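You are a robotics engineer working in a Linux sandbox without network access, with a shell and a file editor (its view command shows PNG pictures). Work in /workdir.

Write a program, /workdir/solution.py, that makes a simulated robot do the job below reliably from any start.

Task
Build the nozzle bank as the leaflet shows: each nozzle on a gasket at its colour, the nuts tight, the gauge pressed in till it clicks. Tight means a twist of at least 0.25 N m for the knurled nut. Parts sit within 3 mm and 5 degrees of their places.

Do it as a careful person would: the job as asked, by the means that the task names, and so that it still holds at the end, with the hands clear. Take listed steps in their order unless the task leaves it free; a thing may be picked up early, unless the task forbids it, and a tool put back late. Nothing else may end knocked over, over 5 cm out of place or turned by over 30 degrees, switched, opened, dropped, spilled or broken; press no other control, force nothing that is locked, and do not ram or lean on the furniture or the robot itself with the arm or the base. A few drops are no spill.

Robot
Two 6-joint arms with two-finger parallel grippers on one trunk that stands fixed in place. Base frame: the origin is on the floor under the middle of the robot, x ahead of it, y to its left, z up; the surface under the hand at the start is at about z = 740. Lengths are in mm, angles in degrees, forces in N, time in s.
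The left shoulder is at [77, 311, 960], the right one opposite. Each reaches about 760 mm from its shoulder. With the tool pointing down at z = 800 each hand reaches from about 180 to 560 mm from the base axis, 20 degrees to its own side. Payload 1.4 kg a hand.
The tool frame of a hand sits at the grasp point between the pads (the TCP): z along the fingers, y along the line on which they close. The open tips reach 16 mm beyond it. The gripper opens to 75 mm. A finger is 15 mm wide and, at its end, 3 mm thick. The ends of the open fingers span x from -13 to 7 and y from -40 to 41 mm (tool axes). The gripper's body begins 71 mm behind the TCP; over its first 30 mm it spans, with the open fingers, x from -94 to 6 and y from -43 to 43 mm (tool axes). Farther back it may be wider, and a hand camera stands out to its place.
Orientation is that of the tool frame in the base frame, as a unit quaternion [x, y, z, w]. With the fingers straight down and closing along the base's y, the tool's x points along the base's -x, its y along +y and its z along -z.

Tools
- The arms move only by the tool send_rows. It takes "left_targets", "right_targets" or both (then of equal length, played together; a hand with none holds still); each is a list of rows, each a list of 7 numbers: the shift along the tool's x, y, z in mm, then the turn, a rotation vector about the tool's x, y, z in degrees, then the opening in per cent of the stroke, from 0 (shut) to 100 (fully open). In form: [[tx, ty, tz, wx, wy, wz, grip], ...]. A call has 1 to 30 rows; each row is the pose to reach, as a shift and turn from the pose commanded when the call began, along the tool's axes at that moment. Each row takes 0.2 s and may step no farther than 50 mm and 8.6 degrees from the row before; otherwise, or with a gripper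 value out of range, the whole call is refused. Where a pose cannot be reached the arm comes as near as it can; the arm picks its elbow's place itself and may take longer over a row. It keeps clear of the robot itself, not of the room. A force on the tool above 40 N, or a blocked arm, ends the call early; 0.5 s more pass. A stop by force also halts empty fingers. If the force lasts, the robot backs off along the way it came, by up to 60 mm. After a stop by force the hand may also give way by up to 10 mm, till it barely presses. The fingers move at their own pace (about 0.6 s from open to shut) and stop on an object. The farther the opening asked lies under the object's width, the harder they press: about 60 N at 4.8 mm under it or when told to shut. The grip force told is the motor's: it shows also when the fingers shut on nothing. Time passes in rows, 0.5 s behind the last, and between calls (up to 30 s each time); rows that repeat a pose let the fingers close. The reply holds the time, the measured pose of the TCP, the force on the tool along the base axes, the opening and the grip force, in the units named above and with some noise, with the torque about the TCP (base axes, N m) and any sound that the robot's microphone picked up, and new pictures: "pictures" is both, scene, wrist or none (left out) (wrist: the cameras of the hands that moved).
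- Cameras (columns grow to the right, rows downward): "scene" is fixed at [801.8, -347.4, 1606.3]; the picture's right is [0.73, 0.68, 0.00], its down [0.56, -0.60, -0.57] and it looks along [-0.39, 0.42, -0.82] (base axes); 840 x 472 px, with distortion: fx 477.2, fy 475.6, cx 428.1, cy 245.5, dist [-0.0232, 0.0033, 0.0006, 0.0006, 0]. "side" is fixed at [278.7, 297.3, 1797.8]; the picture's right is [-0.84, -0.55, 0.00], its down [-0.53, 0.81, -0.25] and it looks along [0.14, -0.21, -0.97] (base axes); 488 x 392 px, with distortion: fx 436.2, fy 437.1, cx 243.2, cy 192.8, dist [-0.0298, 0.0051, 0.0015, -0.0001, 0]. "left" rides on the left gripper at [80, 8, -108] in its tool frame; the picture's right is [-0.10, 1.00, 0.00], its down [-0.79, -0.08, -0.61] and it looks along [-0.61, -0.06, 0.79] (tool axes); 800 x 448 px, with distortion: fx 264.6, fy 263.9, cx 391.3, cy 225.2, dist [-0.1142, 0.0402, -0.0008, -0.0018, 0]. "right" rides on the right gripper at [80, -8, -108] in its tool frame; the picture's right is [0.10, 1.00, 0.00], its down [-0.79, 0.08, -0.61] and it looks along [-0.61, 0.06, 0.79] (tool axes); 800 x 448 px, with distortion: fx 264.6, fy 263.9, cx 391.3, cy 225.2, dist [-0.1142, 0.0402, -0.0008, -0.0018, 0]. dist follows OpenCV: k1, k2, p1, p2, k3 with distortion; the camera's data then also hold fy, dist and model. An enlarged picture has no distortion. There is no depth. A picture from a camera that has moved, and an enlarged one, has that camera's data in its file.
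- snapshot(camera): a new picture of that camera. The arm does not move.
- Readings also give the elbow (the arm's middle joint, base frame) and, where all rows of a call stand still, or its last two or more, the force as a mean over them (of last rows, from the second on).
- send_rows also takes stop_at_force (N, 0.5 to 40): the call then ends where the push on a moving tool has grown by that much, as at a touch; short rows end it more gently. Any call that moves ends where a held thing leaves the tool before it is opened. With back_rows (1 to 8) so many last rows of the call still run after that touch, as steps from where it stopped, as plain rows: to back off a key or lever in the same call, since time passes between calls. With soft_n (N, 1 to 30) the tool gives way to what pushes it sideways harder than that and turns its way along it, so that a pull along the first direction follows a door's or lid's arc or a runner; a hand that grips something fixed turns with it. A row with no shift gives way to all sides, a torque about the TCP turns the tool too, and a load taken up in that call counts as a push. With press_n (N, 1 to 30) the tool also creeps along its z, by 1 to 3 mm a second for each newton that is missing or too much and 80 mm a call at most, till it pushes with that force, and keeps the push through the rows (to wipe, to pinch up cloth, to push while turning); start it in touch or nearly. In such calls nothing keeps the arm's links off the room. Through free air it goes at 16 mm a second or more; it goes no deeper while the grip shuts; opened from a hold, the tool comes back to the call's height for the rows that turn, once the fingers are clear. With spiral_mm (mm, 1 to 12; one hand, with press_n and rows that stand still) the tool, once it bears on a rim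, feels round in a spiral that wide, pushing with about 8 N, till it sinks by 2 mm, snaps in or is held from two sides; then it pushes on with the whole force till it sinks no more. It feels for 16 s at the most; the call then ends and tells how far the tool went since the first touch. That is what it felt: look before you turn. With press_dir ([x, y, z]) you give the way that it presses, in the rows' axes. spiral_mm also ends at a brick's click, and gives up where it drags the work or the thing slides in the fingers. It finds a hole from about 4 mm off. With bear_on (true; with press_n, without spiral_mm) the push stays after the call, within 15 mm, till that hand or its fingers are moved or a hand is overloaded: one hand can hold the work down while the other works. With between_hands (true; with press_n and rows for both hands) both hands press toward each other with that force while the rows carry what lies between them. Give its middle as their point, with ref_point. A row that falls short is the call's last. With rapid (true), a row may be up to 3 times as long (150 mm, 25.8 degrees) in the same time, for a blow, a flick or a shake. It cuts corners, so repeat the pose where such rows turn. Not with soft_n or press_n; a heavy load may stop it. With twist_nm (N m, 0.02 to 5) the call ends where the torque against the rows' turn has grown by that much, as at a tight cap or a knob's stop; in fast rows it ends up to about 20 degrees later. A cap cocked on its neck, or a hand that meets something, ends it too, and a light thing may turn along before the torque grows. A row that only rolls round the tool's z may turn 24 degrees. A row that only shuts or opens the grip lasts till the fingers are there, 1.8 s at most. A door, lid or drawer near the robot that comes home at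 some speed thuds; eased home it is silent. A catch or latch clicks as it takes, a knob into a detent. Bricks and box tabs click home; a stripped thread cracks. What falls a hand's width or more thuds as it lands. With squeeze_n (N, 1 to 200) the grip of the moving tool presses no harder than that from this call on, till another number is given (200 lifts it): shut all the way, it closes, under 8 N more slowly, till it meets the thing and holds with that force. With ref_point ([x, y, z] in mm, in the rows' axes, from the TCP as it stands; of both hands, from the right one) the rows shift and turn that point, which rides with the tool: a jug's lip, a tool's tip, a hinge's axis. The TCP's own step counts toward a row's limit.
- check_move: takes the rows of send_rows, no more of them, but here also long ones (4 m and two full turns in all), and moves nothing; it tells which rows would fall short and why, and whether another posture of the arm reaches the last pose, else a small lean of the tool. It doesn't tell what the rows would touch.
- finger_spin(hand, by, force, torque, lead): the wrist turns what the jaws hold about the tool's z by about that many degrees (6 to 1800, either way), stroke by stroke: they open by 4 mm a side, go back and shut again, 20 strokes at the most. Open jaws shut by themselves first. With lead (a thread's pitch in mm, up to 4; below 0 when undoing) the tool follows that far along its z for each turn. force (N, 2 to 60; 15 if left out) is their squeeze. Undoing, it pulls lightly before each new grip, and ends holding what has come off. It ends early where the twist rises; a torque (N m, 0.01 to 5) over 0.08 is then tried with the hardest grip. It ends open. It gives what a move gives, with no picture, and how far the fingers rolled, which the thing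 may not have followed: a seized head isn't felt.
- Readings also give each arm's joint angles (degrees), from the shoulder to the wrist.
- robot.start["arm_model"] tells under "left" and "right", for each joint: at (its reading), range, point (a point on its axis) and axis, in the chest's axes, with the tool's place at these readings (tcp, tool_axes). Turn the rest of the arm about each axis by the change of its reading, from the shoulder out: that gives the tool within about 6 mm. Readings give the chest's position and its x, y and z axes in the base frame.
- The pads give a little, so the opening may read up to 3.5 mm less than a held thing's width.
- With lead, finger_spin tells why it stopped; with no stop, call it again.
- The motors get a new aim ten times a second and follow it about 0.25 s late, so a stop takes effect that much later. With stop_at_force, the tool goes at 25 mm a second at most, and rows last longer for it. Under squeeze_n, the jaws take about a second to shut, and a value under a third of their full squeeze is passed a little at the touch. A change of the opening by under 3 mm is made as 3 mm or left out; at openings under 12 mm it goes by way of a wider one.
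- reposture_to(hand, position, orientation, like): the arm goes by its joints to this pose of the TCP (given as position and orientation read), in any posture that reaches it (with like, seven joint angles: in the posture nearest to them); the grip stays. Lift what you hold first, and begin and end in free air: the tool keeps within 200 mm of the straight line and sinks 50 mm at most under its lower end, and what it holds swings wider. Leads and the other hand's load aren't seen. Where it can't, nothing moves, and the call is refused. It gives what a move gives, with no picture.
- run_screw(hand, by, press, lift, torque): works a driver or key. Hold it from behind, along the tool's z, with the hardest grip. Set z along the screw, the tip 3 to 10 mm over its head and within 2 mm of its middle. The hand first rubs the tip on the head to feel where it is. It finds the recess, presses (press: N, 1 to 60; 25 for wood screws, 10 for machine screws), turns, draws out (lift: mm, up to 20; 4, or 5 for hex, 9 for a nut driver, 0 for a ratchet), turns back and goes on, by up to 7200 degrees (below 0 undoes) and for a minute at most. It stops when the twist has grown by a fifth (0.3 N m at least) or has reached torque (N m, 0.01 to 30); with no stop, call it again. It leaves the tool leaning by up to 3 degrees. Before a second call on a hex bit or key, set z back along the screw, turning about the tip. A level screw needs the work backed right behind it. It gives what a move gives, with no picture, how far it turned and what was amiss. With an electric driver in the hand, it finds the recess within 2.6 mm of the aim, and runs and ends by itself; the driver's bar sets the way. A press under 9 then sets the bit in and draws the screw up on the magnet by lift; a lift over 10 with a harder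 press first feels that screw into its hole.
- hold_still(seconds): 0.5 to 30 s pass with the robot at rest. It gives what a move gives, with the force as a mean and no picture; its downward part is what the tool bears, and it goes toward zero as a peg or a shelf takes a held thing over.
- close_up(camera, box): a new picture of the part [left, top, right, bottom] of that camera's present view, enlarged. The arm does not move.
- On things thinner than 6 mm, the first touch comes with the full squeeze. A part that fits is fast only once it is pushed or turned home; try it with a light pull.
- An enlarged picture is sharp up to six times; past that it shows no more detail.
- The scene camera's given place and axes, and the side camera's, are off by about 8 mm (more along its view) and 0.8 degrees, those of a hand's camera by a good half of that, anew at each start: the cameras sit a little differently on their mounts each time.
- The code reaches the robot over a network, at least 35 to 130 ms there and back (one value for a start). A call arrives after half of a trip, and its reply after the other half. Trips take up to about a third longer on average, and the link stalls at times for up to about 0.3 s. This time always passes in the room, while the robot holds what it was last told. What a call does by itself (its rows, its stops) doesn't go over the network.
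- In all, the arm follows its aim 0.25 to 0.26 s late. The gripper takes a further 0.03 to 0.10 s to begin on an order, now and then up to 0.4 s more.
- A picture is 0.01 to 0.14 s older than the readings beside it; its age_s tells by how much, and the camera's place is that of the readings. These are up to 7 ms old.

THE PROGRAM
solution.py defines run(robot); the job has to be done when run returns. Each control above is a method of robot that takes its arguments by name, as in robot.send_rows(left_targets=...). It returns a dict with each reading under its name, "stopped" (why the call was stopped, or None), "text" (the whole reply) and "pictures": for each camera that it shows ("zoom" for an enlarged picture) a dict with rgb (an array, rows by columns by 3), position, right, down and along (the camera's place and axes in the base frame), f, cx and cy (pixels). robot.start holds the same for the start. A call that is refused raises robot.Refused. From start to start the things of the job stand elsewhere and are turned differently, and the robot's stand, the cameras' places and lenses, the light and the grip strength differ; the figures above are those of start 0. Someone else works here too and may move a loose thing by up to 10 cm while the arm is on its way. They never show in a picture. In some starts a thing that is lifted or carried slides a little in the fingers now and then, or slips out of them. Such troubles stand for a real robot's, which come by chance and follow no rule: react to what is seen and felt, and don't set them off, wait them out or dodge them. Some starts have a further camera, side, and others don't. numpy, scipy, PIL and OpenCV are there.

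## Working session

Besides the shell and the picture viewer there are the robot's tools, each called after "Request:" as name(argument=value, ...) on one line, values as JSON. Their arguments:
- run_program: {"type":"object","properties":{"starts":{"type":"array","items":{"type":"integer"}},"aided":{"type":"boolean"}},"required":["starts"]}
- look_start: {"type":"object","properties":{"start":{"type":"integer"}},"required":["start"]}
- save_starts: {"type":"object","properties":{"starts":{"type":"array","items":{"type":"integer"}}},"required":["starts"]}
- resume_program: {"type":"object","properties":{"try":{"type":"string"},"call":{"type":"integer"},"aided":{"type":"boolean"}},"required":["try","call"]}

Start 0 reads:
time_s: 0.0
left_position: [263.2, 461.6, 979.6]
left_orientation: [-0.003, 1.0, 0.006, -0.006]
left_force: [1.9, 0.4, 0.1]
left_moment: [-0.01, -0.04, 0.01]
left_grip_width: 75.0
left_finger_force: 0.0
left_joint angles: [-32.7, 5.3, 0.0, 99.3, 75.7, 90.9, -32.4]
left_elbow: [97.1, 323.8, 1223.1]
right_position: [305.8, -131.1, 1011.8]
right_orientation: [-0.003, 1.0, 0.005, -0.001]
right_force: [1.2, -0.5, -0.3]
right_moment: [0.01, -0.02, 0.0]
right_grip_width: 75.0
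right_finger_force: 0.1
right_joint angles: [30.0, 14.2, 0.0, 81.3, 84.2, 89.4, 29.6]
right_elbow: [132.9, -257.8, 1216.0]
chest position: [0.0, -0.1, 960.0]
chest axes: [[1.0, 0.0, 0.0], [0.0, 1.0, 0.0], [0.0, 0.0, 1.0]]
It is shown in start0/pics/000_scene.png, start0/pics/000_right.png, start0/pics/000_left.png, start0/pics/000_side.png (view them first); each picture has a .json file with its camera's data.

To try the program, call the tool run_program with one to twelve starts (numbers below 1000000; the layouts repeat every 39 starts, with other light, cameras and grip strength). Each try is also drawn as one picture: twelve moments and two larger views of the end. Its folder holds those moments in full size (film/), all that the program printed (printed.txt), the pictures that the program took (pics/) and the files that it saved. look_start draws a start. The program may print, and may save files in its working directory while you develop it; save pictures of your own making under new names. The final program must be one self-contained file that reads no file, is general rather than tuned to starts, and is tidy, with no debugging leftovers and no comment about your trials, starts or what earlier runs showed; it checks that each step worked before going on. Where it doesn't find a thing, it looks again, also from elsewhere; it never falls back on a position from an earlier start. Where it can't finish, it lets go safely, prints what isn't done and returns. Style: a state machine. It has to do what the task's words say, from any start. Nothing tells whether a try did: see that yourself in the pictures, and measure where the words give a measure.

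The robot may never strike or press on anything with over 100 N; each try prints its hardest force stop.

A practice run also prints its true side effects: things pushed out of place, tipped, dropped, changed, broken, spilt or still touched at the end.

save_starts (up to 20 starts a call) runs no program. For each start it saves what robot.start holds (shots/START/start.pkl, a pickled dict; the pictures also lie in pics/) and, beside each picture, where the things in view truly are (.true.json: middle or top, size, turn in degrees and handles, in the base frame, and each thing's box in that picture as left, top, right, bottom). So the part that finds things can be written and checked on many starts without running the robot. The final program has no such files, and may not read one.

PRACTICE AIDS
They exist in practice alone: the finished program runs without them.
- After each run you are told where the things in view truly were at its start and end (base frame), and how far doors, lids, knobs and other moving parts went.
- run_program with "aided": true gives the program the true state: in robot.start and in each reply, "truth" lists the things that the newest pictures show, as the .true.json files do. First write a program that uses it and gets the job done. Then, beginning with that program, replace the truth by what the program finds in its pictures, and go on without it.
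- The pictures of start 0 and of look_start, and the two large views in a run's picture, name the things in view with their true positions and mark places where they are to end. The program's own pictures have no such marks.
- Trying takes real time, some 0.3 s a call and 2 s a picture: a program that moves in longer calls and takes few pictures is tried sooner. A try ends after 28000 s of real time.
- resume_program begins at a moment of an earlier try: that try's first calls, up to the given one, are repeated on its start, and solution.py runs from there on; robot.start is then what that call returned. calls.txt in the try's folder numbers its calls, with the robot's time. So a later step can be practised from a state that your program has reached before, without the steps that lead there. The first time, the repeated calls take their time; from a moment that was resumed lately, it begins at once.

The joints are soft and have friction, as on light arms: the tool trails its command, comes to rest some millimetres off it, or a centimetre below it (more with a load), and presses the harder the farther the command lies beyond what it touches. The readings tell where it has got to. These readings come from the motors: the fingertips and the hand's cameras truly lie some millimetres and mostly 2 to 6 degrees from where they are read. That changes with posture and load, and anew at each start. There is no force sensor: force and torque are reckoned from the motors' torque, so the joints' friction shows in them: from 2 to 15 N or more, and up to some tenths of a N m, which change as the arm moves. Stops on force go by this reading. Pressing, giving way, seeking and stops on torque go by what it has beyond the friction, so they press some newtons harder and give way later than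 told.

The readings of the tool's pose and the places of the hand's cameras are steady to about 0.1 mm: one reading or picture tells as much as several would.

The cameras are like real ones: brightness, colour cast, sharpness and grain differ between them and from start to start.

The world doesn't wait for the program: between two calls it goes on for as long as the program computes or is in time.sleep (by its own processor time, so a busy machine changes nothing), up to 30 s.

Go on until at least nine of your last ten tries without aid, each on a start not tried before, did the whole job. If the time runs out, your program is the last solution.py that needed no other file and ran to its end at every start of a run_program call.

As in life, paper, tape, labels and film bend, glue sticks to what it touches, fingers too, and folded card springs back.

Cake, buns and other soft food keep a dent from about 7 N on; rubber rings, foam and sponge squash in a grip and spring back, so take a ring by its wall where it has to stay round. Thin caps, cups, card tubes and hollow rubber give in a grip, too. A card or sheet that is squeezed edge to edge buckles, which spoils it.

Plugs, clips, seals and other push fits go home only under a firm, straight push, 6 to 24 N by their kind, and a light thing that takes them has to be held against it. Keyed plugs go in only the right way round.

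```bash
cd /workdir; ls -laR . | head -60; nproc; free -g; python3 -c "import cv2, scipy, numpy; print(cv2.__version__, scipy.__version__, numpy.__version__)"; pip list 2>/dev/null
```

```text
.:
total 16
drwxr-xr-x  4 agent agent 4096 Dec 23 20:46 .
drwxr-xr-x 22 root  root  4096 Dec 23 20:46 ..
drwxr-xr-x  2 agent agent 4096 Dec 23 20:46 pics
drwxr-xr-x  3 agent agent 4096 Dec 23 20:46 start0

./pics:
total 8
drwxr-xr-x 2 agent agent 4096 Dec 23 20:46 .
drwxr-xr-x 4 agent agent 4096 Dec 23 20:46 ..

./start0:
total 12
drwxr-xr-x 3 agent agent 4096 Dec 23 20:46 .
drwxr-xr-x 4 agent agent 4096 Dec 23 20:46 ..
drwxr-xr-x 2 agent agent 4096 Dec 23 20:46 pics

./start0/pics:
total 1904
drwxr-xr-x 2 agent agent   4096 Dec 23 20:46 .
drwxr-xr-x 3 agent agent   4096 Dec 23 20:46 ..
-rw-r--r-- 1 agent agent    276 Jan  1  1970 000_left.json
-rw-r--r-- 1 agent agent 484110 Jan  1  1970 000_left.png
-rw-r--r-- 1 agent agent    276 Jan  1  1970 000_right.json
-rw-r--r-- 1 agent agent 486322 Jan  1  1970 000_right.png
-rw-r--r-- 1 agent agent    271 Jan  1  1970 000_scene.json
-rw-r--r-- 1 agent agent 641675 Jan  1  1970 000_scene.png
-rw-r--r-- 1 agent agent    275 Jan  1  1970 000_side.json
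-rw-r--r-- 1 agent agent 306496 Jan  1  1970 000_side.png
2
               total        used        free      shared  buff/cache   available
Mem:               3           0           3           0           0           3
Swap:              0           0           0
4.12.0 1.16.1 2.3.5
```

View /workdir/start0/pics/000_scene.png

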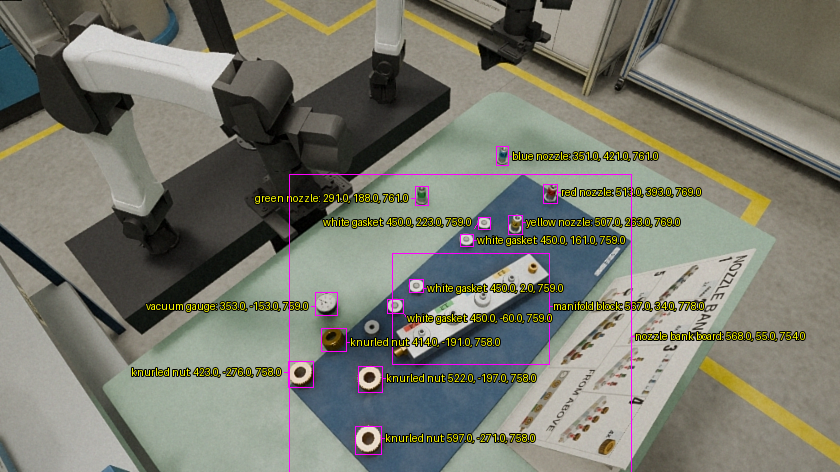

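View /workdir/start0/pics/000_right.png

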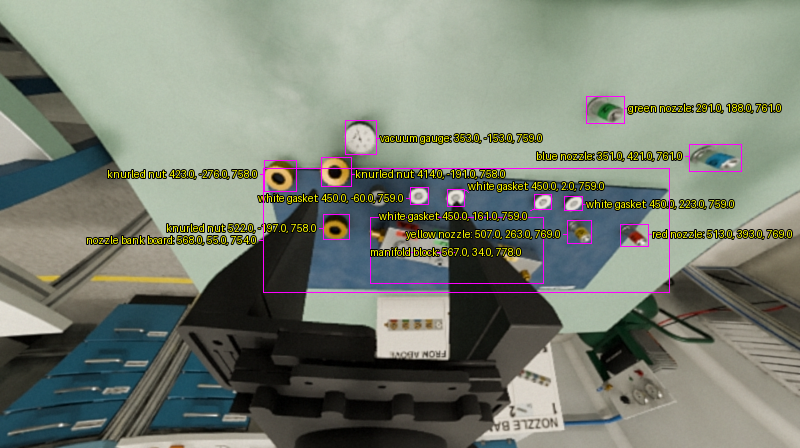

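View /workdir/start0/pics/000_left.png

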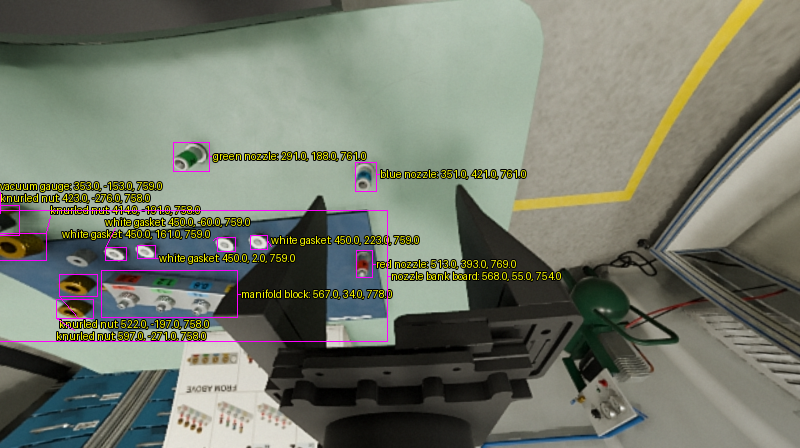

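View /workdir/start0/pics/000_side.png

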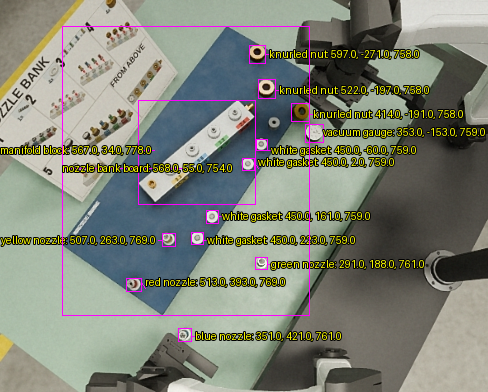

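Request:
save_starts(starts=[0,1,2,3,4,5,6,7,8,9,10,11,12,13,14,15,16,17,18,19])

```text
shots/0: start.pkl, pics/000_scene.true.json, pics/000_right.true.json, pics/000_left.true.json, pics/000_side.true.json
shots/1: start.pkl, pics/000_scene.true.json, pics/000_right.true.json, pics/000_left.true.json, pics/000_side.true.json
shots/2: start.pkl, pics/000_scene.true.json, pics/000_right.true.json, pics/000_left.true.json, pics/000_side.true.json
shots/3: start.pkl, pics/000_scene.true.json, pics/000_right.true.json, pics/000_left.true.json, pics/000_side.true.json
shots/4: start.pkl, pics/000_scene.true.json, pics/000_right.true.json, pics/000_left.true.json, pics/000_side.true.json
shots/5: start.pkl, pics/000_scene.true.json, pics/000_right.true.json, pics/000_left.true.json, pics/000_side.true.json
shots/6: start.pkl, pics/000_scene.true.json, pics/000_right.true.json, pics/000_left.true.json, pics/000_side.true.json
shots/7: start.pkl, pics/000_scene.true.json, pics/000_right.true.json, pics/000_left.true.json, pics/000_side.true.json
shots/8: start.pkl, pics/000_scene.true.json, pics/000_right.true.json, pics/000_left.true.json, pics/000_side.true.json
shots/9: start.pkl, pics/000_scene.true.json, pics/000_right.true.json, pics/000_left.true.json, pics/000_side.true.json
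shots/10: start.pkl, pics/000_scene.true.json, pics/000_right.true.json, pics/000_left.true.json, pics/000_side.true.json
shots/11: start.pkl, pics/000_scene.true.json, pics/000_right.true.json, pics/000_left.true.json, pics/000_side.true.json
shots/12: start.pkl, pics/000_scene.true.json, pics/000_right.true.json, pics/000_left.true.json, pics/000_side.true.json
shots/13: start.pkl, pics/000_scene.true.json, pics/000_right.true.json, pics/000_left.true.json, pics/000_side.true.json
shots/14: start.pkl, pics/000_scene.true.json, pics/000_right.true.json, pics/000_left.true.json, pics/000_side.true.json
shots/15: start.pkl, pics/000_scene.true.json, pics/000_right.true.json, pics/000_left.true.json, pics/000_side.true.json
shots/16: start.pkl, pics/000_scene.true.json, pics/000_right.true.json, pics/000_left.true.json, pics/000_side.true.json
shots/17: start.pkl, pics/000_scene.true.json, pics/000_right.true.json, pics/000_left.true.json, pics/000_side.true.json
shots/18: start.pkl, pics/000_scene.true.json, pics/000_right.true.json, pics/000_left.true.json, pics/000_side.true.json
shots/19: start.pkl, pics/000_scene.true.json, pics/000_right.true.json, pics/000_left.true.json, pics/000_side.true.json
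```

```bash
cd /workdir; cat start0/pics/*.json; ls -R shots | head -40
```

```text
{"position": [185.4, 467.3, 1087.3], "right": [0.0909, 0.9958, 0.0089], "down": [0.7957, -0.078, 0.6007], "along": [0.5989, -0.0475, -0.7994], "f": 264.6, "cx": 391.3, "cy": 225.2, "fy": 263.9, "dist": [-0.1142, 0.0402, -0.0008, -0.0018, 0], "model": "radial", "age_s": 0.067}{"position": [225.3, -141.0, 1118.9], "right": [-0.1057, 0.9943, 0.0097], "down": [0.7879, 0.0777, 0.611], "along": [0.6067, 0.0722, -0.7916], "f": 264.6, "cx": 391.3, "cy": 225.2, "fy": 263.9, "dist": [-0.1142, 0.0402, -0.0008, -0.0018, 0], "model": "radial", "age_s": 0.076}{"position": [801.8, -347.4, 1606.3], "right": [0.7321, 0.6812, 0.0], "down": [0.5602, -0.602, -0.569], "along": [-0.3876, 0.4165, -0.8223], "f": 477.2, "cx": 428.1, "cy": 245.5, "fy": 475.6, "dist": [-0.0232, 0.0033, 0.0006, 0.0006, 0], "model": "radial", "age_s": 0.07}{"position": [278.7, 297.3, 1797.8], "right": [-0.8372, -0.5469, 0.0], "down": [-0.5298, 0.811, -0.2481], "along": [0.1357, -0.2077, -0.9687], "f": 436.2, "cx": 243.2, "cy": 192.8, "fy": 437.1, "dist": [-0.0298, 0.0051, 0.0015, -0.0001, 0], "model": "radial", "age_s": 0.077}shots:
0
1
10
11
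12
13
14
15
16
17
18
19
2
3
4
5
6
7
8
9

shots/0:
pics
start.pkl

shots/0/pics:
000_left.json
000_left.png
000_left.true.json
000_right.json
000_right.png
000_right.true.json
000_scene.json
000_scene.png
000_scene.true.json
000_side.json
000_side.png
000_side.true.json
```

Request:
save_starts(starts=[20,21,22,23,24,25,26,27,28])

```text
shots/20: start.pkl, pics/000_scene.true.json, pics/000_right.true.json, pics/000_left.true.json, pics/000_side.true.json
shots/21: start.pkl, pics/000_scene.true.json, pics/000_right.true.json, pics/000_left.true.json, pics/000_side.true.json
shots/22: start.pkl, pics/000_scene.true.json, pics/000_right.true.json, pics/000_left.true.json, pics/000_side.true.json
shots/23: start.pkl, pics/000_scene.true.json, pics/000_right.true.json, pics/000_left.true.json, pics/000_side.true.json
shots/24: start.pkl, pics/000_scene.true.json, pics/000_right.true.json, pics/000_left.true.json, pics/000_side.true.json
shots/25: start.pkl, pics/000_scene.true.json, pics/000_right.true.json, pics/000_left.true.json, pics/000_side.true.json
shots/26: start.pkl, pics/000_scene.true.json, pics/000_right.true.json, pics/000_left.true.json, pics/000_side.true.json
shots/27: start.pkl, pics/000_scene.true.json, pics/000_right.true.json, pics/000_left.true.json, pics/000_side.true.json
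shots/28: start.pkl, pics/000_scene.true.json, pics/000_right.true.json, pics/000_left.true.json, pics/000_side.true.json
```

```bash
cd /workdir; cat shots/0/pics/000_scene.true.json; python3 -c "
import pickle
s=pickle.load(open('shots/0/start.pkl','rb'))
for k,v in s.items():
    if k=='pictures':
        for c,p in v.items(): print(c,{a:(b if a!='rgb' else b.shape) for a,b in p.items()})
    else: print(k,v)
"
```

```text
{"time_s": 0.0, "things": [{"name": "manifold block", "centre": [567.0, 34.0, 778.0], "size": [347.0, 64.0, 60.0], "yaw": -104.0, "tilt": 0, "foot_top_z": [748.0, 808.0], "box": [392, 253, 549, 364]}, {"name": "white gasket", "centre": [450.0, 223.0, 759.0], "size": [29.0, 29.0, 4.0], "yaw": -90.0, "tilt": 0, "foot_top_z": [757.0, 761.0], "box": [478, 217, 490, 229]}, {"name": "yellow nozzle", "centre": [507.0, 263.0, 769.0], "size": [29.0, 29.0, 42.0], "yaw": 171.0, "tilt": 0, "foot_top_z": [748.0, 790.0], "box": [508, 215, 522, 234]}, {"name": "white gasket", "centre": [450.0, 161.0, 759.0], "size": [29.0, 29.0, 4.0], "yaw": -90.0, "tilt": 0, "foot_top_z": [757.0, 761.0], "box": [460, 234, 473, 246]}, {"name": "blue nozzle", "centre": [351.0, 421.0, 761.0], "size": [29.0, 29.0, 42.0], "yaw": 52.0, "tilt": 0, "foot_top_z": [740.0, 782.0], "box": [496, 146, 508, 165]}, {"name": "white gasket", "centre": [450.0, 2.0, 759.0], "size": [29.0, 29.0, 4.0], "yaw": -90.0, "tilt": 0, "foot_top_z": [757.0, 761.0], "box": [409, 279, 423, 292]}, {"name": "green nozzle", "centre": [291.0, 188.0, 761.0], "size": [29.0, 29.0, 42.0], "yaw": 130.0, "tilt": 0, "foot_top_z": [740.0, 782.0], "box": [415, 186, 428, 205]}, {"name": "white gasket", "centre": [450.0, -60.0, 759.0], "size": [29.0, 29.0, 4.0], "yaw": -90.0, "tilt": 0, "foot_top_z": [757.0, 761.0], "box": [387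, 299, 403, 313]}, {"name": "red nozzle", "centre": [513.0, 393.0, 769.0], "size": [29.0, 29.0, 42.0], "yaw": 28.0, "tilt": 0, "foot_top_z": [748.0, 790.0], "box": [543, 184, 557, 203]}, {"name": "knurled nut", "centre": [414.0, -191.0, 758.0], "size": [41.0, 41.0, 21.0], "yaw": 2.0, "tilt": 23, "foot_top_z": [740.0, 775.0], "box": [321, 328, 346, 351]}, {"name": "knurled nut", "centre": [423.0, -276.0, 758.0], "size": [41.0, 41.0, 21.0], "yaw": 81.0, "tilt": 0, "foot_top_z": [748.0, 769.0], "box": [288, 361, 313, 387]}, {"name": "knurled nut", "centre": [522.0, -197.0, 758.0], "size": [41.0, 41.0, 21.0], "yaw": -90.0, "tilt": 0, "foot_top_z": [748.0, 769.0], "box": [358, 366, 382, 392]}, {"name": "knurled nut", "centre": [597.0, -271.0, 758.0], "size": [41.0, 41.0, 21.0], "yaw": 143.0, "tilt": 0, "foot_top_z": [748.0, 769.0], "box": [355, 426, 381, 454]}, {"name": "vacuum gauge", "centre": [353.0, -153.0, 759.0], "size": [41.0, 41.0, 38.0], "yaw": -28.0, "tilt": 0, "foot_top_z": [740.0, 778.0], "box": [315, 292, 337, 315]}, {"name": "nozzle bank board", "centre": [568.0, 55.0, 754.0], "size": [720.0, 300.0, 28.0], "yaw": -90.0, "tilt": 0, "foot_top_z": [740.0, 768.0], "box": [289, 174, 631, 495]}]}stopped None
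text time_s: 0.0
left_position: [263.2, 461.6, 979.6]
left_orientation: [-0.003, 1.0, 0.006, -0.006]
left_force: [1.9, 0.4, 0.1]
left_moment: [-0.01, -0.04, 0.01]
left_grip_width: 75.0
left_finger_force: 0.0
left_joint angles: [-32.7, 5.3, 0.0, 99.3, 75.7, 90.9, -32.4]
left_elbow: [97.1, 323.8, 1223.1]
right_position: [305.8, -131.1, 1011.8]
right_orientation: [-0.003, 1.0, 0.005, -0.001]
right_force: [1.2, -0.5, -0.3]
right_moment: [0.01, -0.02, 0.0]
right_grip_width: 75.0
right_finger_force: 0.1
right_joint angles: [30.0, 14.2, 0.0, 81.3, 84.2, 89.4, 29.6]
right_elbow: [132.9, -257.8, 1216.0]
chest position: [0.0, -0.1, 960.0]
chest axes: [[1.0, 0.0, 0.0], [0.0, 1.0, 0.0], [0.0, 0.0, 1.0]]
time_s 0.0
left_position [263.2, 461.6, 979.6]
left_orientation [-0.003, 1.0, 0.006, -0.006]
left_force [1.9, 0.4, 0.1]
left_moment [-0.01, -0.04, 0.01]
left_grip_width 75.0
left_finger_force 0.0
left_joint angles [-32.7, 5.3, 0.0, 99.3, 75.7, 90.9, -32.4]
left_elbow [97.1, 323.8, 1223.1]
right_position [305.8, -131.1, 1011.8]
right_orientation [-0.003, 1.0, 0.005, -0.001]
right_force [1.2, -0.5, -0.3]
right_moment [0.01, -0.02, 0.0]
right_grip_width 75.0
right_finger_force 0.1
right_joint angles [30.0, 14.2, 0.0, 81.3, 84.2, 89.4, 29.6]
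right_elbow [132.9, -257.8, 1216.0]
chest position [0.0, -0.1, 960.0]
chest axes [[1.0, 0.0, 0.0], [0.0, 1.0, 0.0], [0.0, 0.0, 1.0]]
scene {'position': array([ 801.8, -347.4, 1606.3]), 'right': array([0.7321, 0.6812, 0.    ]), 'down': array([ 0.5602, -0.602 , -0.569 ]), 'along': array([-0.3876,  0.4165, -0.8223]), 'f': 477.2, 'cx': 428.1, 'cy': 245.5, 'fy': 475.6, 'dist': array([-0.0232,  0.0033,  0.0006,  0.0006,  0.    ]), 'model': 'radial', 'age_s': 0.07, 'rgb': (472, 840, 3)}
right {'position': array([ 225.3, -141. , 1118.9]), 'right': array([-0.1057,  0.9943,  0.0097]), 'down': array([0.7879, 0.0777, 0.611 ]), 'along': array([ 0.6067,  0.0722, -0.7916]), 'f': 264.6, 'cx': 391.3, 'cy': 225.2, 'fy': 263.9, 'dist': array([-0.1142,  0.0402, -0.0008, -0.0018,  0.    ]), 'model': 'radial', 'age_s': 0.076, 'rgb': (448, 800, 3)}
left {'position': array([ 185.4,  467.3, 1087.3]), 'right': array([0.0909, 0.9958, 0.0089]), 'down': array([ 0.7957, -0.078 ,  0.6007]), 'along': array([ 0.5989, -0.0475, -0.7994]), 'f': 264.6, 'cx': 391.3, 'cy': 225.2, 'fy': 263.9, 'dist': array([-0.1142,  0.0402, -0.0008, -0.0018,  0.    ]), 'model': 'radial', 'age_s': 0.067, 'rgb': (448, 800, 3)}
side {'position': array([ 278.7,  297.3, 1797.8]), 'right': array([-0.8372, -0.5469,  0.    ]), 'down': array([-0.5298,  0.811 , -0.2481]), 'along': array([ 0.1357, -0.2077, -0.9687]), 'f': 436.2, 'cx': 243.2, 'cy': 192.8, 'fy': 437.1, 'dist': array([-0.0298,  0.0051,  0.0015, -0.0001,  0.    ]), 'model': 'radial', 'age_s': 0.077, 'rgb': (392, 488, 3)}
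arm_model {'left': {'at': [-32.69, 5.29, 0.0, 99.28, 75.68, 90.93, -32.37], 'range': [[-148.0, 173.0], [-88.0, 118.0], [0.0, 0.0], [2.0, 175.0], [-88.0, 88.0], [2.0, 178.0], [-118.0, 118.0]], 'point': [[60.0, 300.0, -40.9], [76.8, 310.8, 0.0], [76.8, 310.8, 0.0], [97.3, 323.9, 262.9], [309.6, 460.1, 259.3], [342.6, 481.3, 185.1], [308.9, 460.4, 150.0]], 'axis': [[0.0, 0.0, -1.0], [-0.5401, 0.8416, 0.0], [0.0, 0.0, 0.0], [-0.5401, 0.8416, 0.0], [-0.5401, 0.8416, 0.0], [0.8416, 0.5401, -0.0044], [0.0125, -0.0113, 0.9999]], 'slides': [False, False, False, False, False, False, False], 'tcp': [263.2, 461.6, 19.6], 'tool_axes': [[-0.9999, -0.0056, 0.0124], [-0.0054, 0.9999, 0.0113], [-0.0125, 0.0113, -0.9999]]}, 'right': {'at': [30.01, 14.22, 0.0, 81.28, 84.24, 89.42, 29.63], 'range': [[-148.0, 173.0], [-88.0, 118.0], [0.0, 0.0], [2.0, 175.0], [-88.0, 88.0], [2.0, 178.0], [-118.0, 118.0]], 'point': [[60.0, -300.0, -40.9], [77.3, -290.0, 0.0], [77.3, -290.0, 0.0], [133.5, -257.5, 255.9], [349.6, -132.7, 292.2], [384.1, -112.8, 218.3], [349.9, -132.2, 182.9]], 'axis': [[0.0, 0.0, 1.0], [-0.5002, 0.8659, 0.0], [0.0, 0.0, 0.0], [-0.5002, 0.8659, 0.0], [-0.5002, 0.8659, 0.0], [-0.8659, -0.5002, -0.0045], [-0.0011, 0.0109, -0.9999]], 'slides': [False, False, False, False, False, False, False], 'tcp': [305.7, -131.0, 51.9], 'tool_axes': [[-1.0, -0.0066, 0.0011], [-0.0066, 0.9999, 0.0109], [-0.0011, 0.0109, -0.9999]]}}
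```

```bash
cd /workdir; mkdir -p v; cat > mont.py <<'E'
import sys, cv2, numpy as np
def mont(ims, cols, out, sc=1.0):
    ims=[cv2.imread(i) if isinstance(i,str) else i for i in ims]
    ims=[cv2.resize(i,None,fx=sc,fy=sc,interpolation=cv2.INTER_AREA if sc<1 else cv2.INTER_CUBIC) for i in ims]
    h=max(i.shape[0] for i in ims); w=max(i.shape[1] for i in ims)
    rows=(len(ims)+cols-1)//cols
    M=np.zeros((rows*h,cols*w,3),np.uint8)
    for k,i in enumerate(ims):
        M[(k//cols)*h:(k//cols)*h+i.shape[0],(k%cols)*w:(k%cols)*w+i.shape[1]]=i
    cv2.imwrite(out,M)
if __name__=='__main__':
    mont(sys.argv[4:],int(sys.argv[2]),sys.argv[1],float(sys.argv[3]))
E
python3 mont.py v/a.png 2 1 shots/{1,2,3,4,5,6}/pics/000_scene.png
python3 - <<'E'
import json,pickle,glob
for s in range(29):
    T={}
    st=pickle.load(open(f'shots/{s}/start.pkl','rb'))
    t=json.load(open(f'shots/{s}/pics/000_scene.true.json'))['things']
    print(s,list(st['pictures']),[round(x) for x in st['pictures']['scene']['position']],st['pictures']['scene']['rgb'].shape, st['left_position'],st['right_position'],st['chest position'])
    if s<10:
      for x in t: print('    ',x['name'],x['centre'],x['size'],x['yaw'],x['tilt'])
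E
```

```text
0 ['scene', 'right', 'left', 'side'] [802, -347, 1606] (472, 840, 3) [263.2, 461.6, 979.6] [305.8, -131.1, 1011.8] [0.0, -0.1, 960.0]
     manifold block [567.0, 34.0, 778.0] [347.0, 64.0, 60.0] -104.0 0
     white gasket [450.0, 223.0, 759.0] [29.0, 29.0, 4.0] -90.0 0
     yellow nozzle [507.0, 263.0, 769.0] [29.0, 29.0, 42.0] 171.0 0
     white gasket [450.0, 161.0, 759.0] [29.0, 29.0, 4.0] -90.0 0
     blue nozzle [351.0, 421.0, 761.0] [29.0, 29.0, 42.0] 52.0 0
     white gasket [450.0, 2.0, 759.0] [29.0, 29.0, 4.0] -90.0 0
     green nozzle [291.0, 188.0, 761.0] [29.0, 29.0, 42.0] 130.0 0
     white gasket [450.0, -60.0, 759.0] [29.0, 29.0, 4.0] -90.0 0
     red nozzle [513.0, 393.0, 769.0] [29.0, 29.0, 42.0] 28.0 0
     knurled nut [414.0, -191.0, 758.0] [41.0, 41.0, 21.0] 2.0 23
     knurled nut [423.0, -276.0, 758.0] [41.0, 41.0, 21.0] 81.0 0
     knurled nut [522.0, -197.0, 758.0] [41.0, 41.0, 21.0] -90.0 0
     knurled nut [597.0, -271.0, 758.0] [41.0, 41.0, 21.0] 143.0 0
     vacuum gauge [353.0, -153.0, 759.0] [41.0, 41.0, 38.0] -28.0 0
     nozzle bank board [568.0, 55.0, 754.0] [720.0, 300.0, 28.0] -90.0 0
1 ['scene', 'right', 'left', 'side'] [1083, -272, 1474] (472, 840, 3) [313.9, 119.1, 981.9] [252.5, -471.4, 1018.6] [-0.1, 0.0, 959.9]
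     manifold block [534.0, 116.0, 778.0] [347.0, 64.0, 60.0] -88.0 0
     white gasket [400.0, 123.0, 759.0] [29.0, 29.0, 4.0] -90.0 0
     yellow nozzle [460.0, 190.0, 769.0] [29.0, 29.0, 42.0] -90.0 0
     white gasket [400.0, 61.0, 759.0] [29.0, 29.0, 4.0] -90.0 0
     blue nozzle [229.0, 227.0, 761.0] [29.0, 29.0, 42.0] -150.0 0
     white gasket [400.0, -98.0, 759.0] [29.0, 29.0, 4.0] -90.0 0
     green nozzle [337.0, 198.0, 752.0] [29.0, 29.0, 42.0] -90.0 97
     white gasket [400.0, -160.0, 759.0] [29.0, 29.0, 4.0] -90.0 0
     red nozzle [442.0, 350.0, 752.0] [29.0, 29.0, 42.0] 29.0 97
     knurled nut [359.0, -283.0, 756.0] [41.0, 41.0, 21.0] -104.0 18
     knurled nut [440.0, -417.0, 756.0] [41.0, 41.0, 21.0] -147.0 16
     knurled nut [484.0, -275.0, 758.0] [41.0, 41.0, 21.0] -32.0 0
     knurled nut [558.0, -373.0, 758.0] [41.0, 41.0, 21.0] -49.0 0
     vacuum gauge [403.0, -225.0, 773.0] [41.0, 41.0, 38.0] -90.0 0
     nozzle bank board [518.0, -45.0, 754.0] [720.0, 300.0, 28.0] -90.0 0
     gas meter [190.0, -835.0, 940.0] [214.0, 186.0, 280.0] 180.0 0
2 ['scene', 'right', 'left', 'side'] [100, 971, 1628] (472, 840, 3) [260.8, 76.6, 1007.3] [328.6, -218.0, 981.6] [-0.2, 0.1, 960.1]
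     manifold block [613.0, -89.0, 778.0] [347.0, 64.0, 60.0] 84.0 0
     white gasket [450.0, 173.0, 759.0] [29.0, 29.0, 4.0] -90.0 0
     yellow nozzle [510.0, 240.0, 769.0] [29.0, 29.0, 42.0] -90.0 0
     white gasket [450.0, 111.0, 759.0] [29.0, 29.0, 4.0] -90.0 0
     blue nozzle [424.0, 332.0, 769.0] [29.0, 29.0, 42.0] -4.0 0
     white gasket [450.0, -48.0, 759.0] [29.0, 29.0, 4.0] -90.0 0
     green nozzle [316.0, 289.0, 761.0] [29.0, 29.0, 42.0] 53.0 0
     white gasket [450.0, -110.0, 759.0] [29.0, 29.0, 4.0] -90.0 0
     red nozzle [508.0, 336.0, 769.0] [29.0, 29.0, 42.0] -113.0 0
     knurled nut [308.0, -244.0, 750.0] [41.0, 41.0, 21.0] 20.0 0
     knurled nut [439.0, -361.0, 757.0] [41.0, 41.0, 21.0] -96.0 20
     knurled nut [522.0, -247.0, 758.0] [41.0, 41.0, 21.0] -90.0 0
     knurled nut [555.0, -353.0, 758.0] [41.0, 41.0, 21.0] 150.0 0
     vacuum gauge [359.0, -154.0, 759.0] [41.0, 41.0, 38.0] -60.0 0
     nozzle bank board [568.0, 5.0, 754.0] [720.0, 300.0, 28.0] -90.0 0
3 ['scene', 'right', 'left', 'side'] [956, 373, 1500] (472, 840, 3) [296.5, 144.2, 1017.5] [309.2, -125.5, 981.7] [0.0, 0.1, 960.0]
     manifold block [568.0, -30.0, 778.0] [347.0, 64.0, 60.0] 90.0 0
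     white gasket [400.0, 223.0, 759.0] [29.0, 29.0, 4.0] -90.0 0
     yellow nozzle [460.0, 290.0, 769.0] [29.0, 29.0, 42.0] -90.0 0
     white gasket [400.0, 161.0, 759.0] [29.0, 29.0, 4.0] -90.0 0
     blue nozzle [264.0, 308.0, 761.0] [29.0, 29.0, 42.0] -69.0 0
     white gasket [400.0, 2.0, 759.0] [29.0, 29.0, 4.0] -90.0 0
     green nozzle [386.0, 273.0, 769.0] [29.0, 29.0, 42.0] -73.0 0
     white gasket [400.0, -60.0, 759.0] [29.0, 29.0, 4.0] -90.0 0
     red nozzle [427.0, 414.0, 769.0] [29.0, 29.0, 42.0] -88.0 0
     knurled nut [352.0, -190.0, 755.0] [41.0, 41.0, 21.0] -166.0 14
     knurled nut [181.0, -196.0, 750.0] [41.0, 41.0, 21.0] 138.0 0
     knurled nut [472.0, -197.0, 758.0] [41.0, 41.0, 21.0] -90.0 0
     knurled nut [489.0, -289.0, 758.0] [41.0, 41.0, 21.0] -14.0 0
     vacuum gauge [299.0, -124.0, 759.0] [41.0, 41.0, 38.0] 111.0 0
     nozzle bank board [518.0, 55.0, 754.0] [720.0, 300.0, 28.0] -90.0 0
4 ['scene', 'right', 'left', 'side'] [340, 608, 1663] (472, 840, 3) [256.8, 470.6, 1001.6] [302.0, -141.3, 981.5] [0.1, 0.2, 960.1]
     manifold block [661.0, 78.0, 778.0] [347.0, 64.0, 60.0] -84.0 0
     white gasket [500.0, 223.0, 759.0] [29.0, 29.0, 4.0] -90.0 0
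     yellow nozzle [560.0, 290.0, 769.0] [29.0, 29.0, 42.0] -90.0 0
     white gasket [500.0, 161.0, 759.0] [29.0, 29.0, 4.0] -90.0 0
     blue nozzle [272.0, 220.0, 761.0] [29.0, 29.0, 42.0] -73.0 0
     white gasket [500.0, 2.0, 759.0] [29.0, 29.0, 4.0] -90.0 0
     green nozzle [498.0, 290.0, 769.0] [29.0, 29.0, 42.0] -90.0 0
     white gasket [500.0, -60.0, 759.0] [29.0, 29.0, 4.0] -90.0 0
     red nozzle [551.0, 448.0, 752.0] [29.0, 29.0, 42.0] 17.0 97
     knurled nut [502.0, -217.0, 758.0] [41.0, 41.0, 21.0] -176.0 0
     knurled nut [315.0, -237.0, 750.0] [41.0, 41.0, 21.0] 74.0 0
     knurled nut [593.0, -168.0, 758.0] [41.0, 41.0, 21.0] -149.0 0
     knurled nut [589.0, -257.0, 758.0] [41.0, 41.0, 21.0] -170.0 0
     vacuum gauge [438.0, -118.0, 759.0] [41.0, 41.0, 38.0] 79.0 0
     nozzle bank board [618.0, 55.0, 754.0] [720.0, 300.0, 28.0] -90.0 0
5 ['scene', 'right', 'left', 'side'] [284, 689, 1390] (472, 840, 3) [316.1, 103.8, 981.4] [258.3, -469.6, 978.3] [0.2, -0.1, 960.2]
     manifold block [546.0, 11.0, 778.0] [347.0, 64.0, 60.0] -90.0 0
     white gasket [452.0, 187.0, 759.0] [29.0, 29.0, 4.0] -90.0 0
     yellow nozzle [475.0, 257.0, 769.0] [29.0, 29.0, 42.0] -111.0 0
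     white gasket [453.0, 125.0, 759.0] [29.0, 29.0, 4.0] -90.0 0
     blue nozzle [282.0, 197.0, 761.0] [29.0, 29.0, 42.0] 27.0 0
     white gasket [454.0, -34.0, 759.0] [29.0, 29.0, 4.0] -90.0 0
     green nozzle [422.0, 241.0, 769.0] [29.0, 29.0, 42.0] 25.0 1
     white gasket [454.0, -96.0, 759.0] [29.0, 29.0, 4.0] -90.0 0
     red nozzle [486.0, 326.0, 769.0] [29.0, 29.0, 42.0] 98.0 0
     knurled nut [455.0, -233.0, 758.0] [41.0, 41.0, 21.0] -90.0 0
     knurled nut [456.0, -305.0, 758.0] [41.0, 41.0, 21.0] -90.0 0
     knurled nut [527.0, -232.0, 758.0] [41.0, 41.0, 21.0] -90.0 0
     knurled nut [636.0, -251.0, 758.0] [41.0, 41.0, 21.0] -2.0 0
     vacuum gauge [430.0, -160.0, 767.0] [41.0, 41.0, 38.0] -138.0 0
     gas meter [240.0, -785.0, 940.0] [214.0, 186.0, 280.0] 180.0 0
     nozzle bank board [571.0, 20.0, 754.0] [720.0, 300.0, 28.0] -90.0 0
6 ['scene', 'right', 'left', 'side'] [-96, 941, 1695] (472, 840, 3) [317.6, 237.2, 980.8] [270.3, -27.8, 982.4] [0.1, -0.0, 959.8]
     manifold block [577.0, 280.0, 778.0] [347.0, 64.0, 60.0] 74.0 0
     white gasket [400.0, 273.0, 759.0] [29.0, 29.0, 4.0] -90.0 0
     yellow nozzle [460.0, 340.0, 769.0] [29.0, 29.0, 42.0] -90.0 0
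     white gasket [400.0, 211.0, 759.0] [29.0, 29.0, 4.0] -90.0 0
     blue nozzle [347.0, 276.0, 761.0] [29.0, 29.0, 42.0] -108.0 0
     white gasket [400.0, 52.0, 759.0] [29.0, 29.0, 4.0] -90.0 0
     green nozzle [398.0, 340.0, 769.0] [29.0, 29.0, 42.0] -90.0 0
     white gasket [400.0, -10.0, 759.0] [29.0, 29.0, 4.0] -90.0 0
     red nozzle [420.0, 448.0, 769.0] [29.0, 29.0, 42.0] -141.0 0
     knurled nut [385.0, -161.0, 758.0] [41.0, 41.0, 21.0] 77.0 0
     knurled nut [435.0, -223.0, 758.0] [41.0, 41.0, 21.0] -10.0 0
     knurled nut [509.0, -157.0, 758.0] [41.0, 41.0, 21.0] 11.0 0
     knurled nut [552.0, -234.0, 758.0] [41.0, 41.0, 21.0] -89.0 0
     vacuum gauge [308.0, -130.0, 759.0] [41.0, 41.0, 38.0] 2.0 0
     nozzle bank board [518.0, 105.0, 754.0] [720.0, 300.0, 28.0] -90.0 0
7 ['scene', 'right', 'left', 'side'] [305, -653, 1626] (472, 840, 3) [306.4, 120.3, 980.9] [248.6, -482.5, 979.4] [-0.0, 0.3, 960.0]
     manifold block [544.0, -21.0, 778.0] [347.0, 64.0, 60.0] -90.0 0
     white gasket [451.0, 155.0, 759.0] [29.0, 29.0, 4.0] -90.0 0
     yellow nozzle [510.0, 222.0, 769.0] [29.0, 29.0, 42.0] -90.0 0
     white gasket [451.0, 93.0, 759.0] [29.0, 29.0, 4.0] -90.0 0
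     blue nozzle [267.0, 234.0, 761.0] [29.0, 29.0, 42.0] -67.0 0
     white gasket [451.0, -66.0, 759.0] [29.0, 29.0, 4.0] -90.0 0
     green nozzle [368.0, 251.0, 761.0] [29.0, 29.0, 42.0] -146.0 0
     white gasket [451.0, -128.0, 759.0] [29.0, 29.0, 4.0] -90.0 0
     red nozzle [473.0, 295.0, 769.0] [29.0, 29.0, 42.0] -39.0 0
     knurled nut [452.0, -243.0, 758.0] [41.0, 41.0, 21.0] 135.0 0
     knurled nut [335.0, -303.0, 750.0] [41.0, 41.0, 21.0] 174.0 0
     knurled nut [544.0, -263.0, 758.0] [41.0, 41.0, 21.0] 95.0 0
     knurled nut [524.0, -337.0, 758.0] [41.0, 41.0, 21.0] -90.0 0
     vacuum gauge [349.0, -159.0, 759.0] [41.0, 41.0, 38.0] -112.0 0
     gas meter [240.0, -785.0, 940.0] [214.0, 186.0, 280.0] 180.0 0
     nozzle bank board [569.0, -13.0, 754.0] [720.0, 300.0, 28.0] -90.0 0
8 ['scene', 'right', 'left', 'side'] [669, 551, 1544] (472, 840, 3) [302.9, 140.4, 1005.8] [312.3, -123.5, 981.3] [-0.1, -0.1, 959.8]
     manifold block [601.0, 157.0, 778.0] [347.0, 64.0, 60.0] 87.0 0
     white gasket [450.0, 223.0, 759.0] [29.0, 29.0, 4.0] -90.0 0
     yellow nozzle [478.0, 302.0, 769.0] [29.0, 29.0, 42.0] 94.0 0
     white gasket [450.0, 161.0, 759.0] [29.0, 29.0, 4.0] -90.0 0
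     blue nozzle [378.0, 362.0, 761.0] [29.0, 29.0, 42.0] -91.0 0
     white gasket [450.0, 2.0, 759.0] [29.0, 29.0, 4.0] -90.0 0
     green nozzle [363.0, 207.0, 761.0] [29.0, 29.0, 42.0] -113.0 0
     white gasket [450.0, -60.0, 759.0] [29.0, 29.0, 4.0] -90.0 0
     red nozzle [510.0, 360.0, 769.0] [29.0, 29.0, 42.0] -90.0 0
     knurled nut [450.0, -197.0, 758.0] [41.0, 41.0, 21.0] -90.0 0
     knurled nut [317.0, -148.0, 750.0] [41.0, 41.0, 21.0] -9.0 0
     knurled nut [557.0, -210.0, 758.0] [41.0, 41.0, 21.0] 169.0 0
     knurled nut [536.0, -314.0, 756.0] [41.0, 41.0, 21.0] 73.0 17
     vacuum gauge [416.0, -117.0, 759.0] [41.0, 41.0, 38.0] 92.0 20
     nozzle bank board [568.0, 55.0, 754.0] [720.0, 300.0, 28.0] -90.0 0
9 ['scene', 'right', 'left', 'side'] [272, 574, 1634] (472, 840, 3) [260.3, 463.3, 978.9] [317.2, -103.2, 980.5] [0.1, -0.2, 960.0]
     manifold block [593.0, 46.0, 778.0] [347.0, 64.0, 60.0] -90.0 0
     white gasket [500.0, 223.0, 759.0] [29.0, 29.0, 4.0] -90.0 0
     yellow nozzle [520.0, 276.0, 769.0] [29.0, 29.0, 42.0] -162.0 0
     white gasket [500.0, 161.0, 759.0] [29.0, 29.0, 4.0] -90.0 0
     blue nozzle [372.0, 369.0, 761.0] [29.0, 29.0, 42.0] 76.0 0
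     white gasket [500.0, 2.0, 759.0] [29.0, 29.0, 4.0] -90.0 0
     green nozzle [366.0, 225.0, 761.0] [29.0, 29.0, 42.0] 132.0 0
     white gasket [500.0, -60.0, 759.0] [29.0, 29.0, 4.0] -90.0 0
     red nozzle [546.0, 402.0, 769.0] [29.0, 29.0, 42.0] -67.0 0
     knurled nut [454.0, -206.0, 755.0] [41.0, 41.0, 21.0] 45.0 14
     knurled nut [484.0, -276.0, 758.0] [41.0, 41.0, 21.0] -146.0 0
     knurled nut [578.0, -227.0, 758.0] [41.0, 41.0, 21.0] -175.0 0
     knurled nut [648.0, -252.0, 758.0] [41.0, 41.0, 21.0] 130.0 0
     vacuum gauge [405.0, -129.0, 759.0] [41.0, 41.0, 38.0] -4.0 0
     nozzle bank board [618.0, 55.0, 754.0] [720.0, 300.0, 28.0] -90.0 0
10 ['scene', 'right', 'left', 'side'] [610, -632, 1556] (472, 840, 3) [299.3, 146.1, 981.8] [266.2, -453.2, 978.6] [-0.1, -0.0, 960.0]
11 ['scene', 'right', 'left', 'side'] [154, -508, 1654] (472, 840, 3) [236.1, 492.4, 979.4] [283.5, -430.8, 977.6] [-0.0, 0.0, 960.0]
12 ['scene', 'right', 'left', 'side'] [-311, 703, 1705] (472, 840, 3) [309.1, 124.4, 1005.7] [257.6, -463.5, 1025.1] [-0.0, 0.1, 960.1]
13 ['scene', 'right', 'left', 'side'] [913, -324, 1448] (472, 840, 3) [288.9, 172.5, 1018.8] [263.0, -78.4, 980.3] [-0.1, 0.1, 960.0]
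14 ['scene', 'right', 'left', 'side'] [263, -543, 1670] (472, 840, 3) [331.2, 218.0, 981.4] [281.3, -430.0, 1001.5] [0.1, 0.1, 959.9]
15 ['scene', 'right', 'left', 'side'] [617, -661, 1551] (472, 840, 3) [307.9, 133.2, 981.5] [262.5, -457.9, 978.8] [0.0, -0.1, 959.8]
16 ['scene', 'right', 'left', 'side'] [964, 507, 1876] (472, 840, 3) [297.5, 150.0, 982.1] [307.1, -130.4, 1004.9] [-0.0, 0.0, 960.0]
17 ['scene', 'right', 'left', 'side'] [256, -593, 1651] (472, 840, 3) [308.3, 126.8, 982.1] [257.1, -473.8, 1025.3] [-0.0, -0.0, 959.8]
18 ['scene', 'right', 'left', 'side'] [1044, 503, 1917] (472, 840, 3) [304.6, 251.8, 979.3] [263.8, -75.8, 1021.0] [-0.1, 0.1, 960.0]
19 ['scene', 'right', 'left', 'side'] [1118, 60, 1473] (472, 840, 3) [335.5, 211.7, 980.6] [274.0, -445.2, 978.9] [-0.1, 0.0, 959.8]
20 ['scene', 'right', 'left', 'side'] [1216, 240, 1461] (472, 840, 3) [266.0, 458.8, 979.4] [260.7, -467.8, 979.4] [0.0, -0.0, 960.0]
21 ['scene', 'right', 'left', 'side'] [1003, 118, 1512] (472, 840, 3) [305.0, 138.7, 980.4] [314.3, -113.1, 980.3] [-0.0, -0.1, 960.1]
22 ['scene', 'right', 'left', 'side'] [1007, -72, 1577] (472, 840, 3) [261.9, 466.6, 1018.1] [296.4, -153.2, 981.3] [0.0, 0.1, 960.0]
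23 ['scene', 'right', 'left', 'side'] [319, 847, 1391] (472, 840, 3) [292.9, 159.3, 1012.1] [289.6, -424.9, 980.3] [0.0, 0.1, 960.0]
24 ['scene', 'right', 'left', 'side'] [574, 553, 1609] (472, 840, 3) [295.9, 151.1, 980.9] [271.1, -65.4, 985.8] [-0.1, 0.2, 960.1]
25 ['scene', 'right', 'left', 'side'] [1046, -30, 1615] (472, 840, 3) [325.3, 226.1, 981.1] [277.4, -436.9, 978.2] [-0.0, -0.0, 959.9]
26 ['scene', 'right', 'left', 'side'] [166, -460, 1724] (472, 840, 3) [264.4, 466.4, 1027.5] [266.2, -462.7, 982.6] [-0.0, -0.1, 960.1]
27 ['scene', 'right', 'left', 'side'] [1008, 209, 1565] (472, 840, 3) [272.8, 445.1, 978.5] [288.5, -166.9, 1002.5] [0.0, 0.0, 959.9]
28 ['scene', 'right', 'left', 'side'] [252, -601, 1628] (472, 840, 3) [261.1, 461.5, 1002.5] [263.0, -462.5, 978.4] [0.1, 0.1, 960.0]
```

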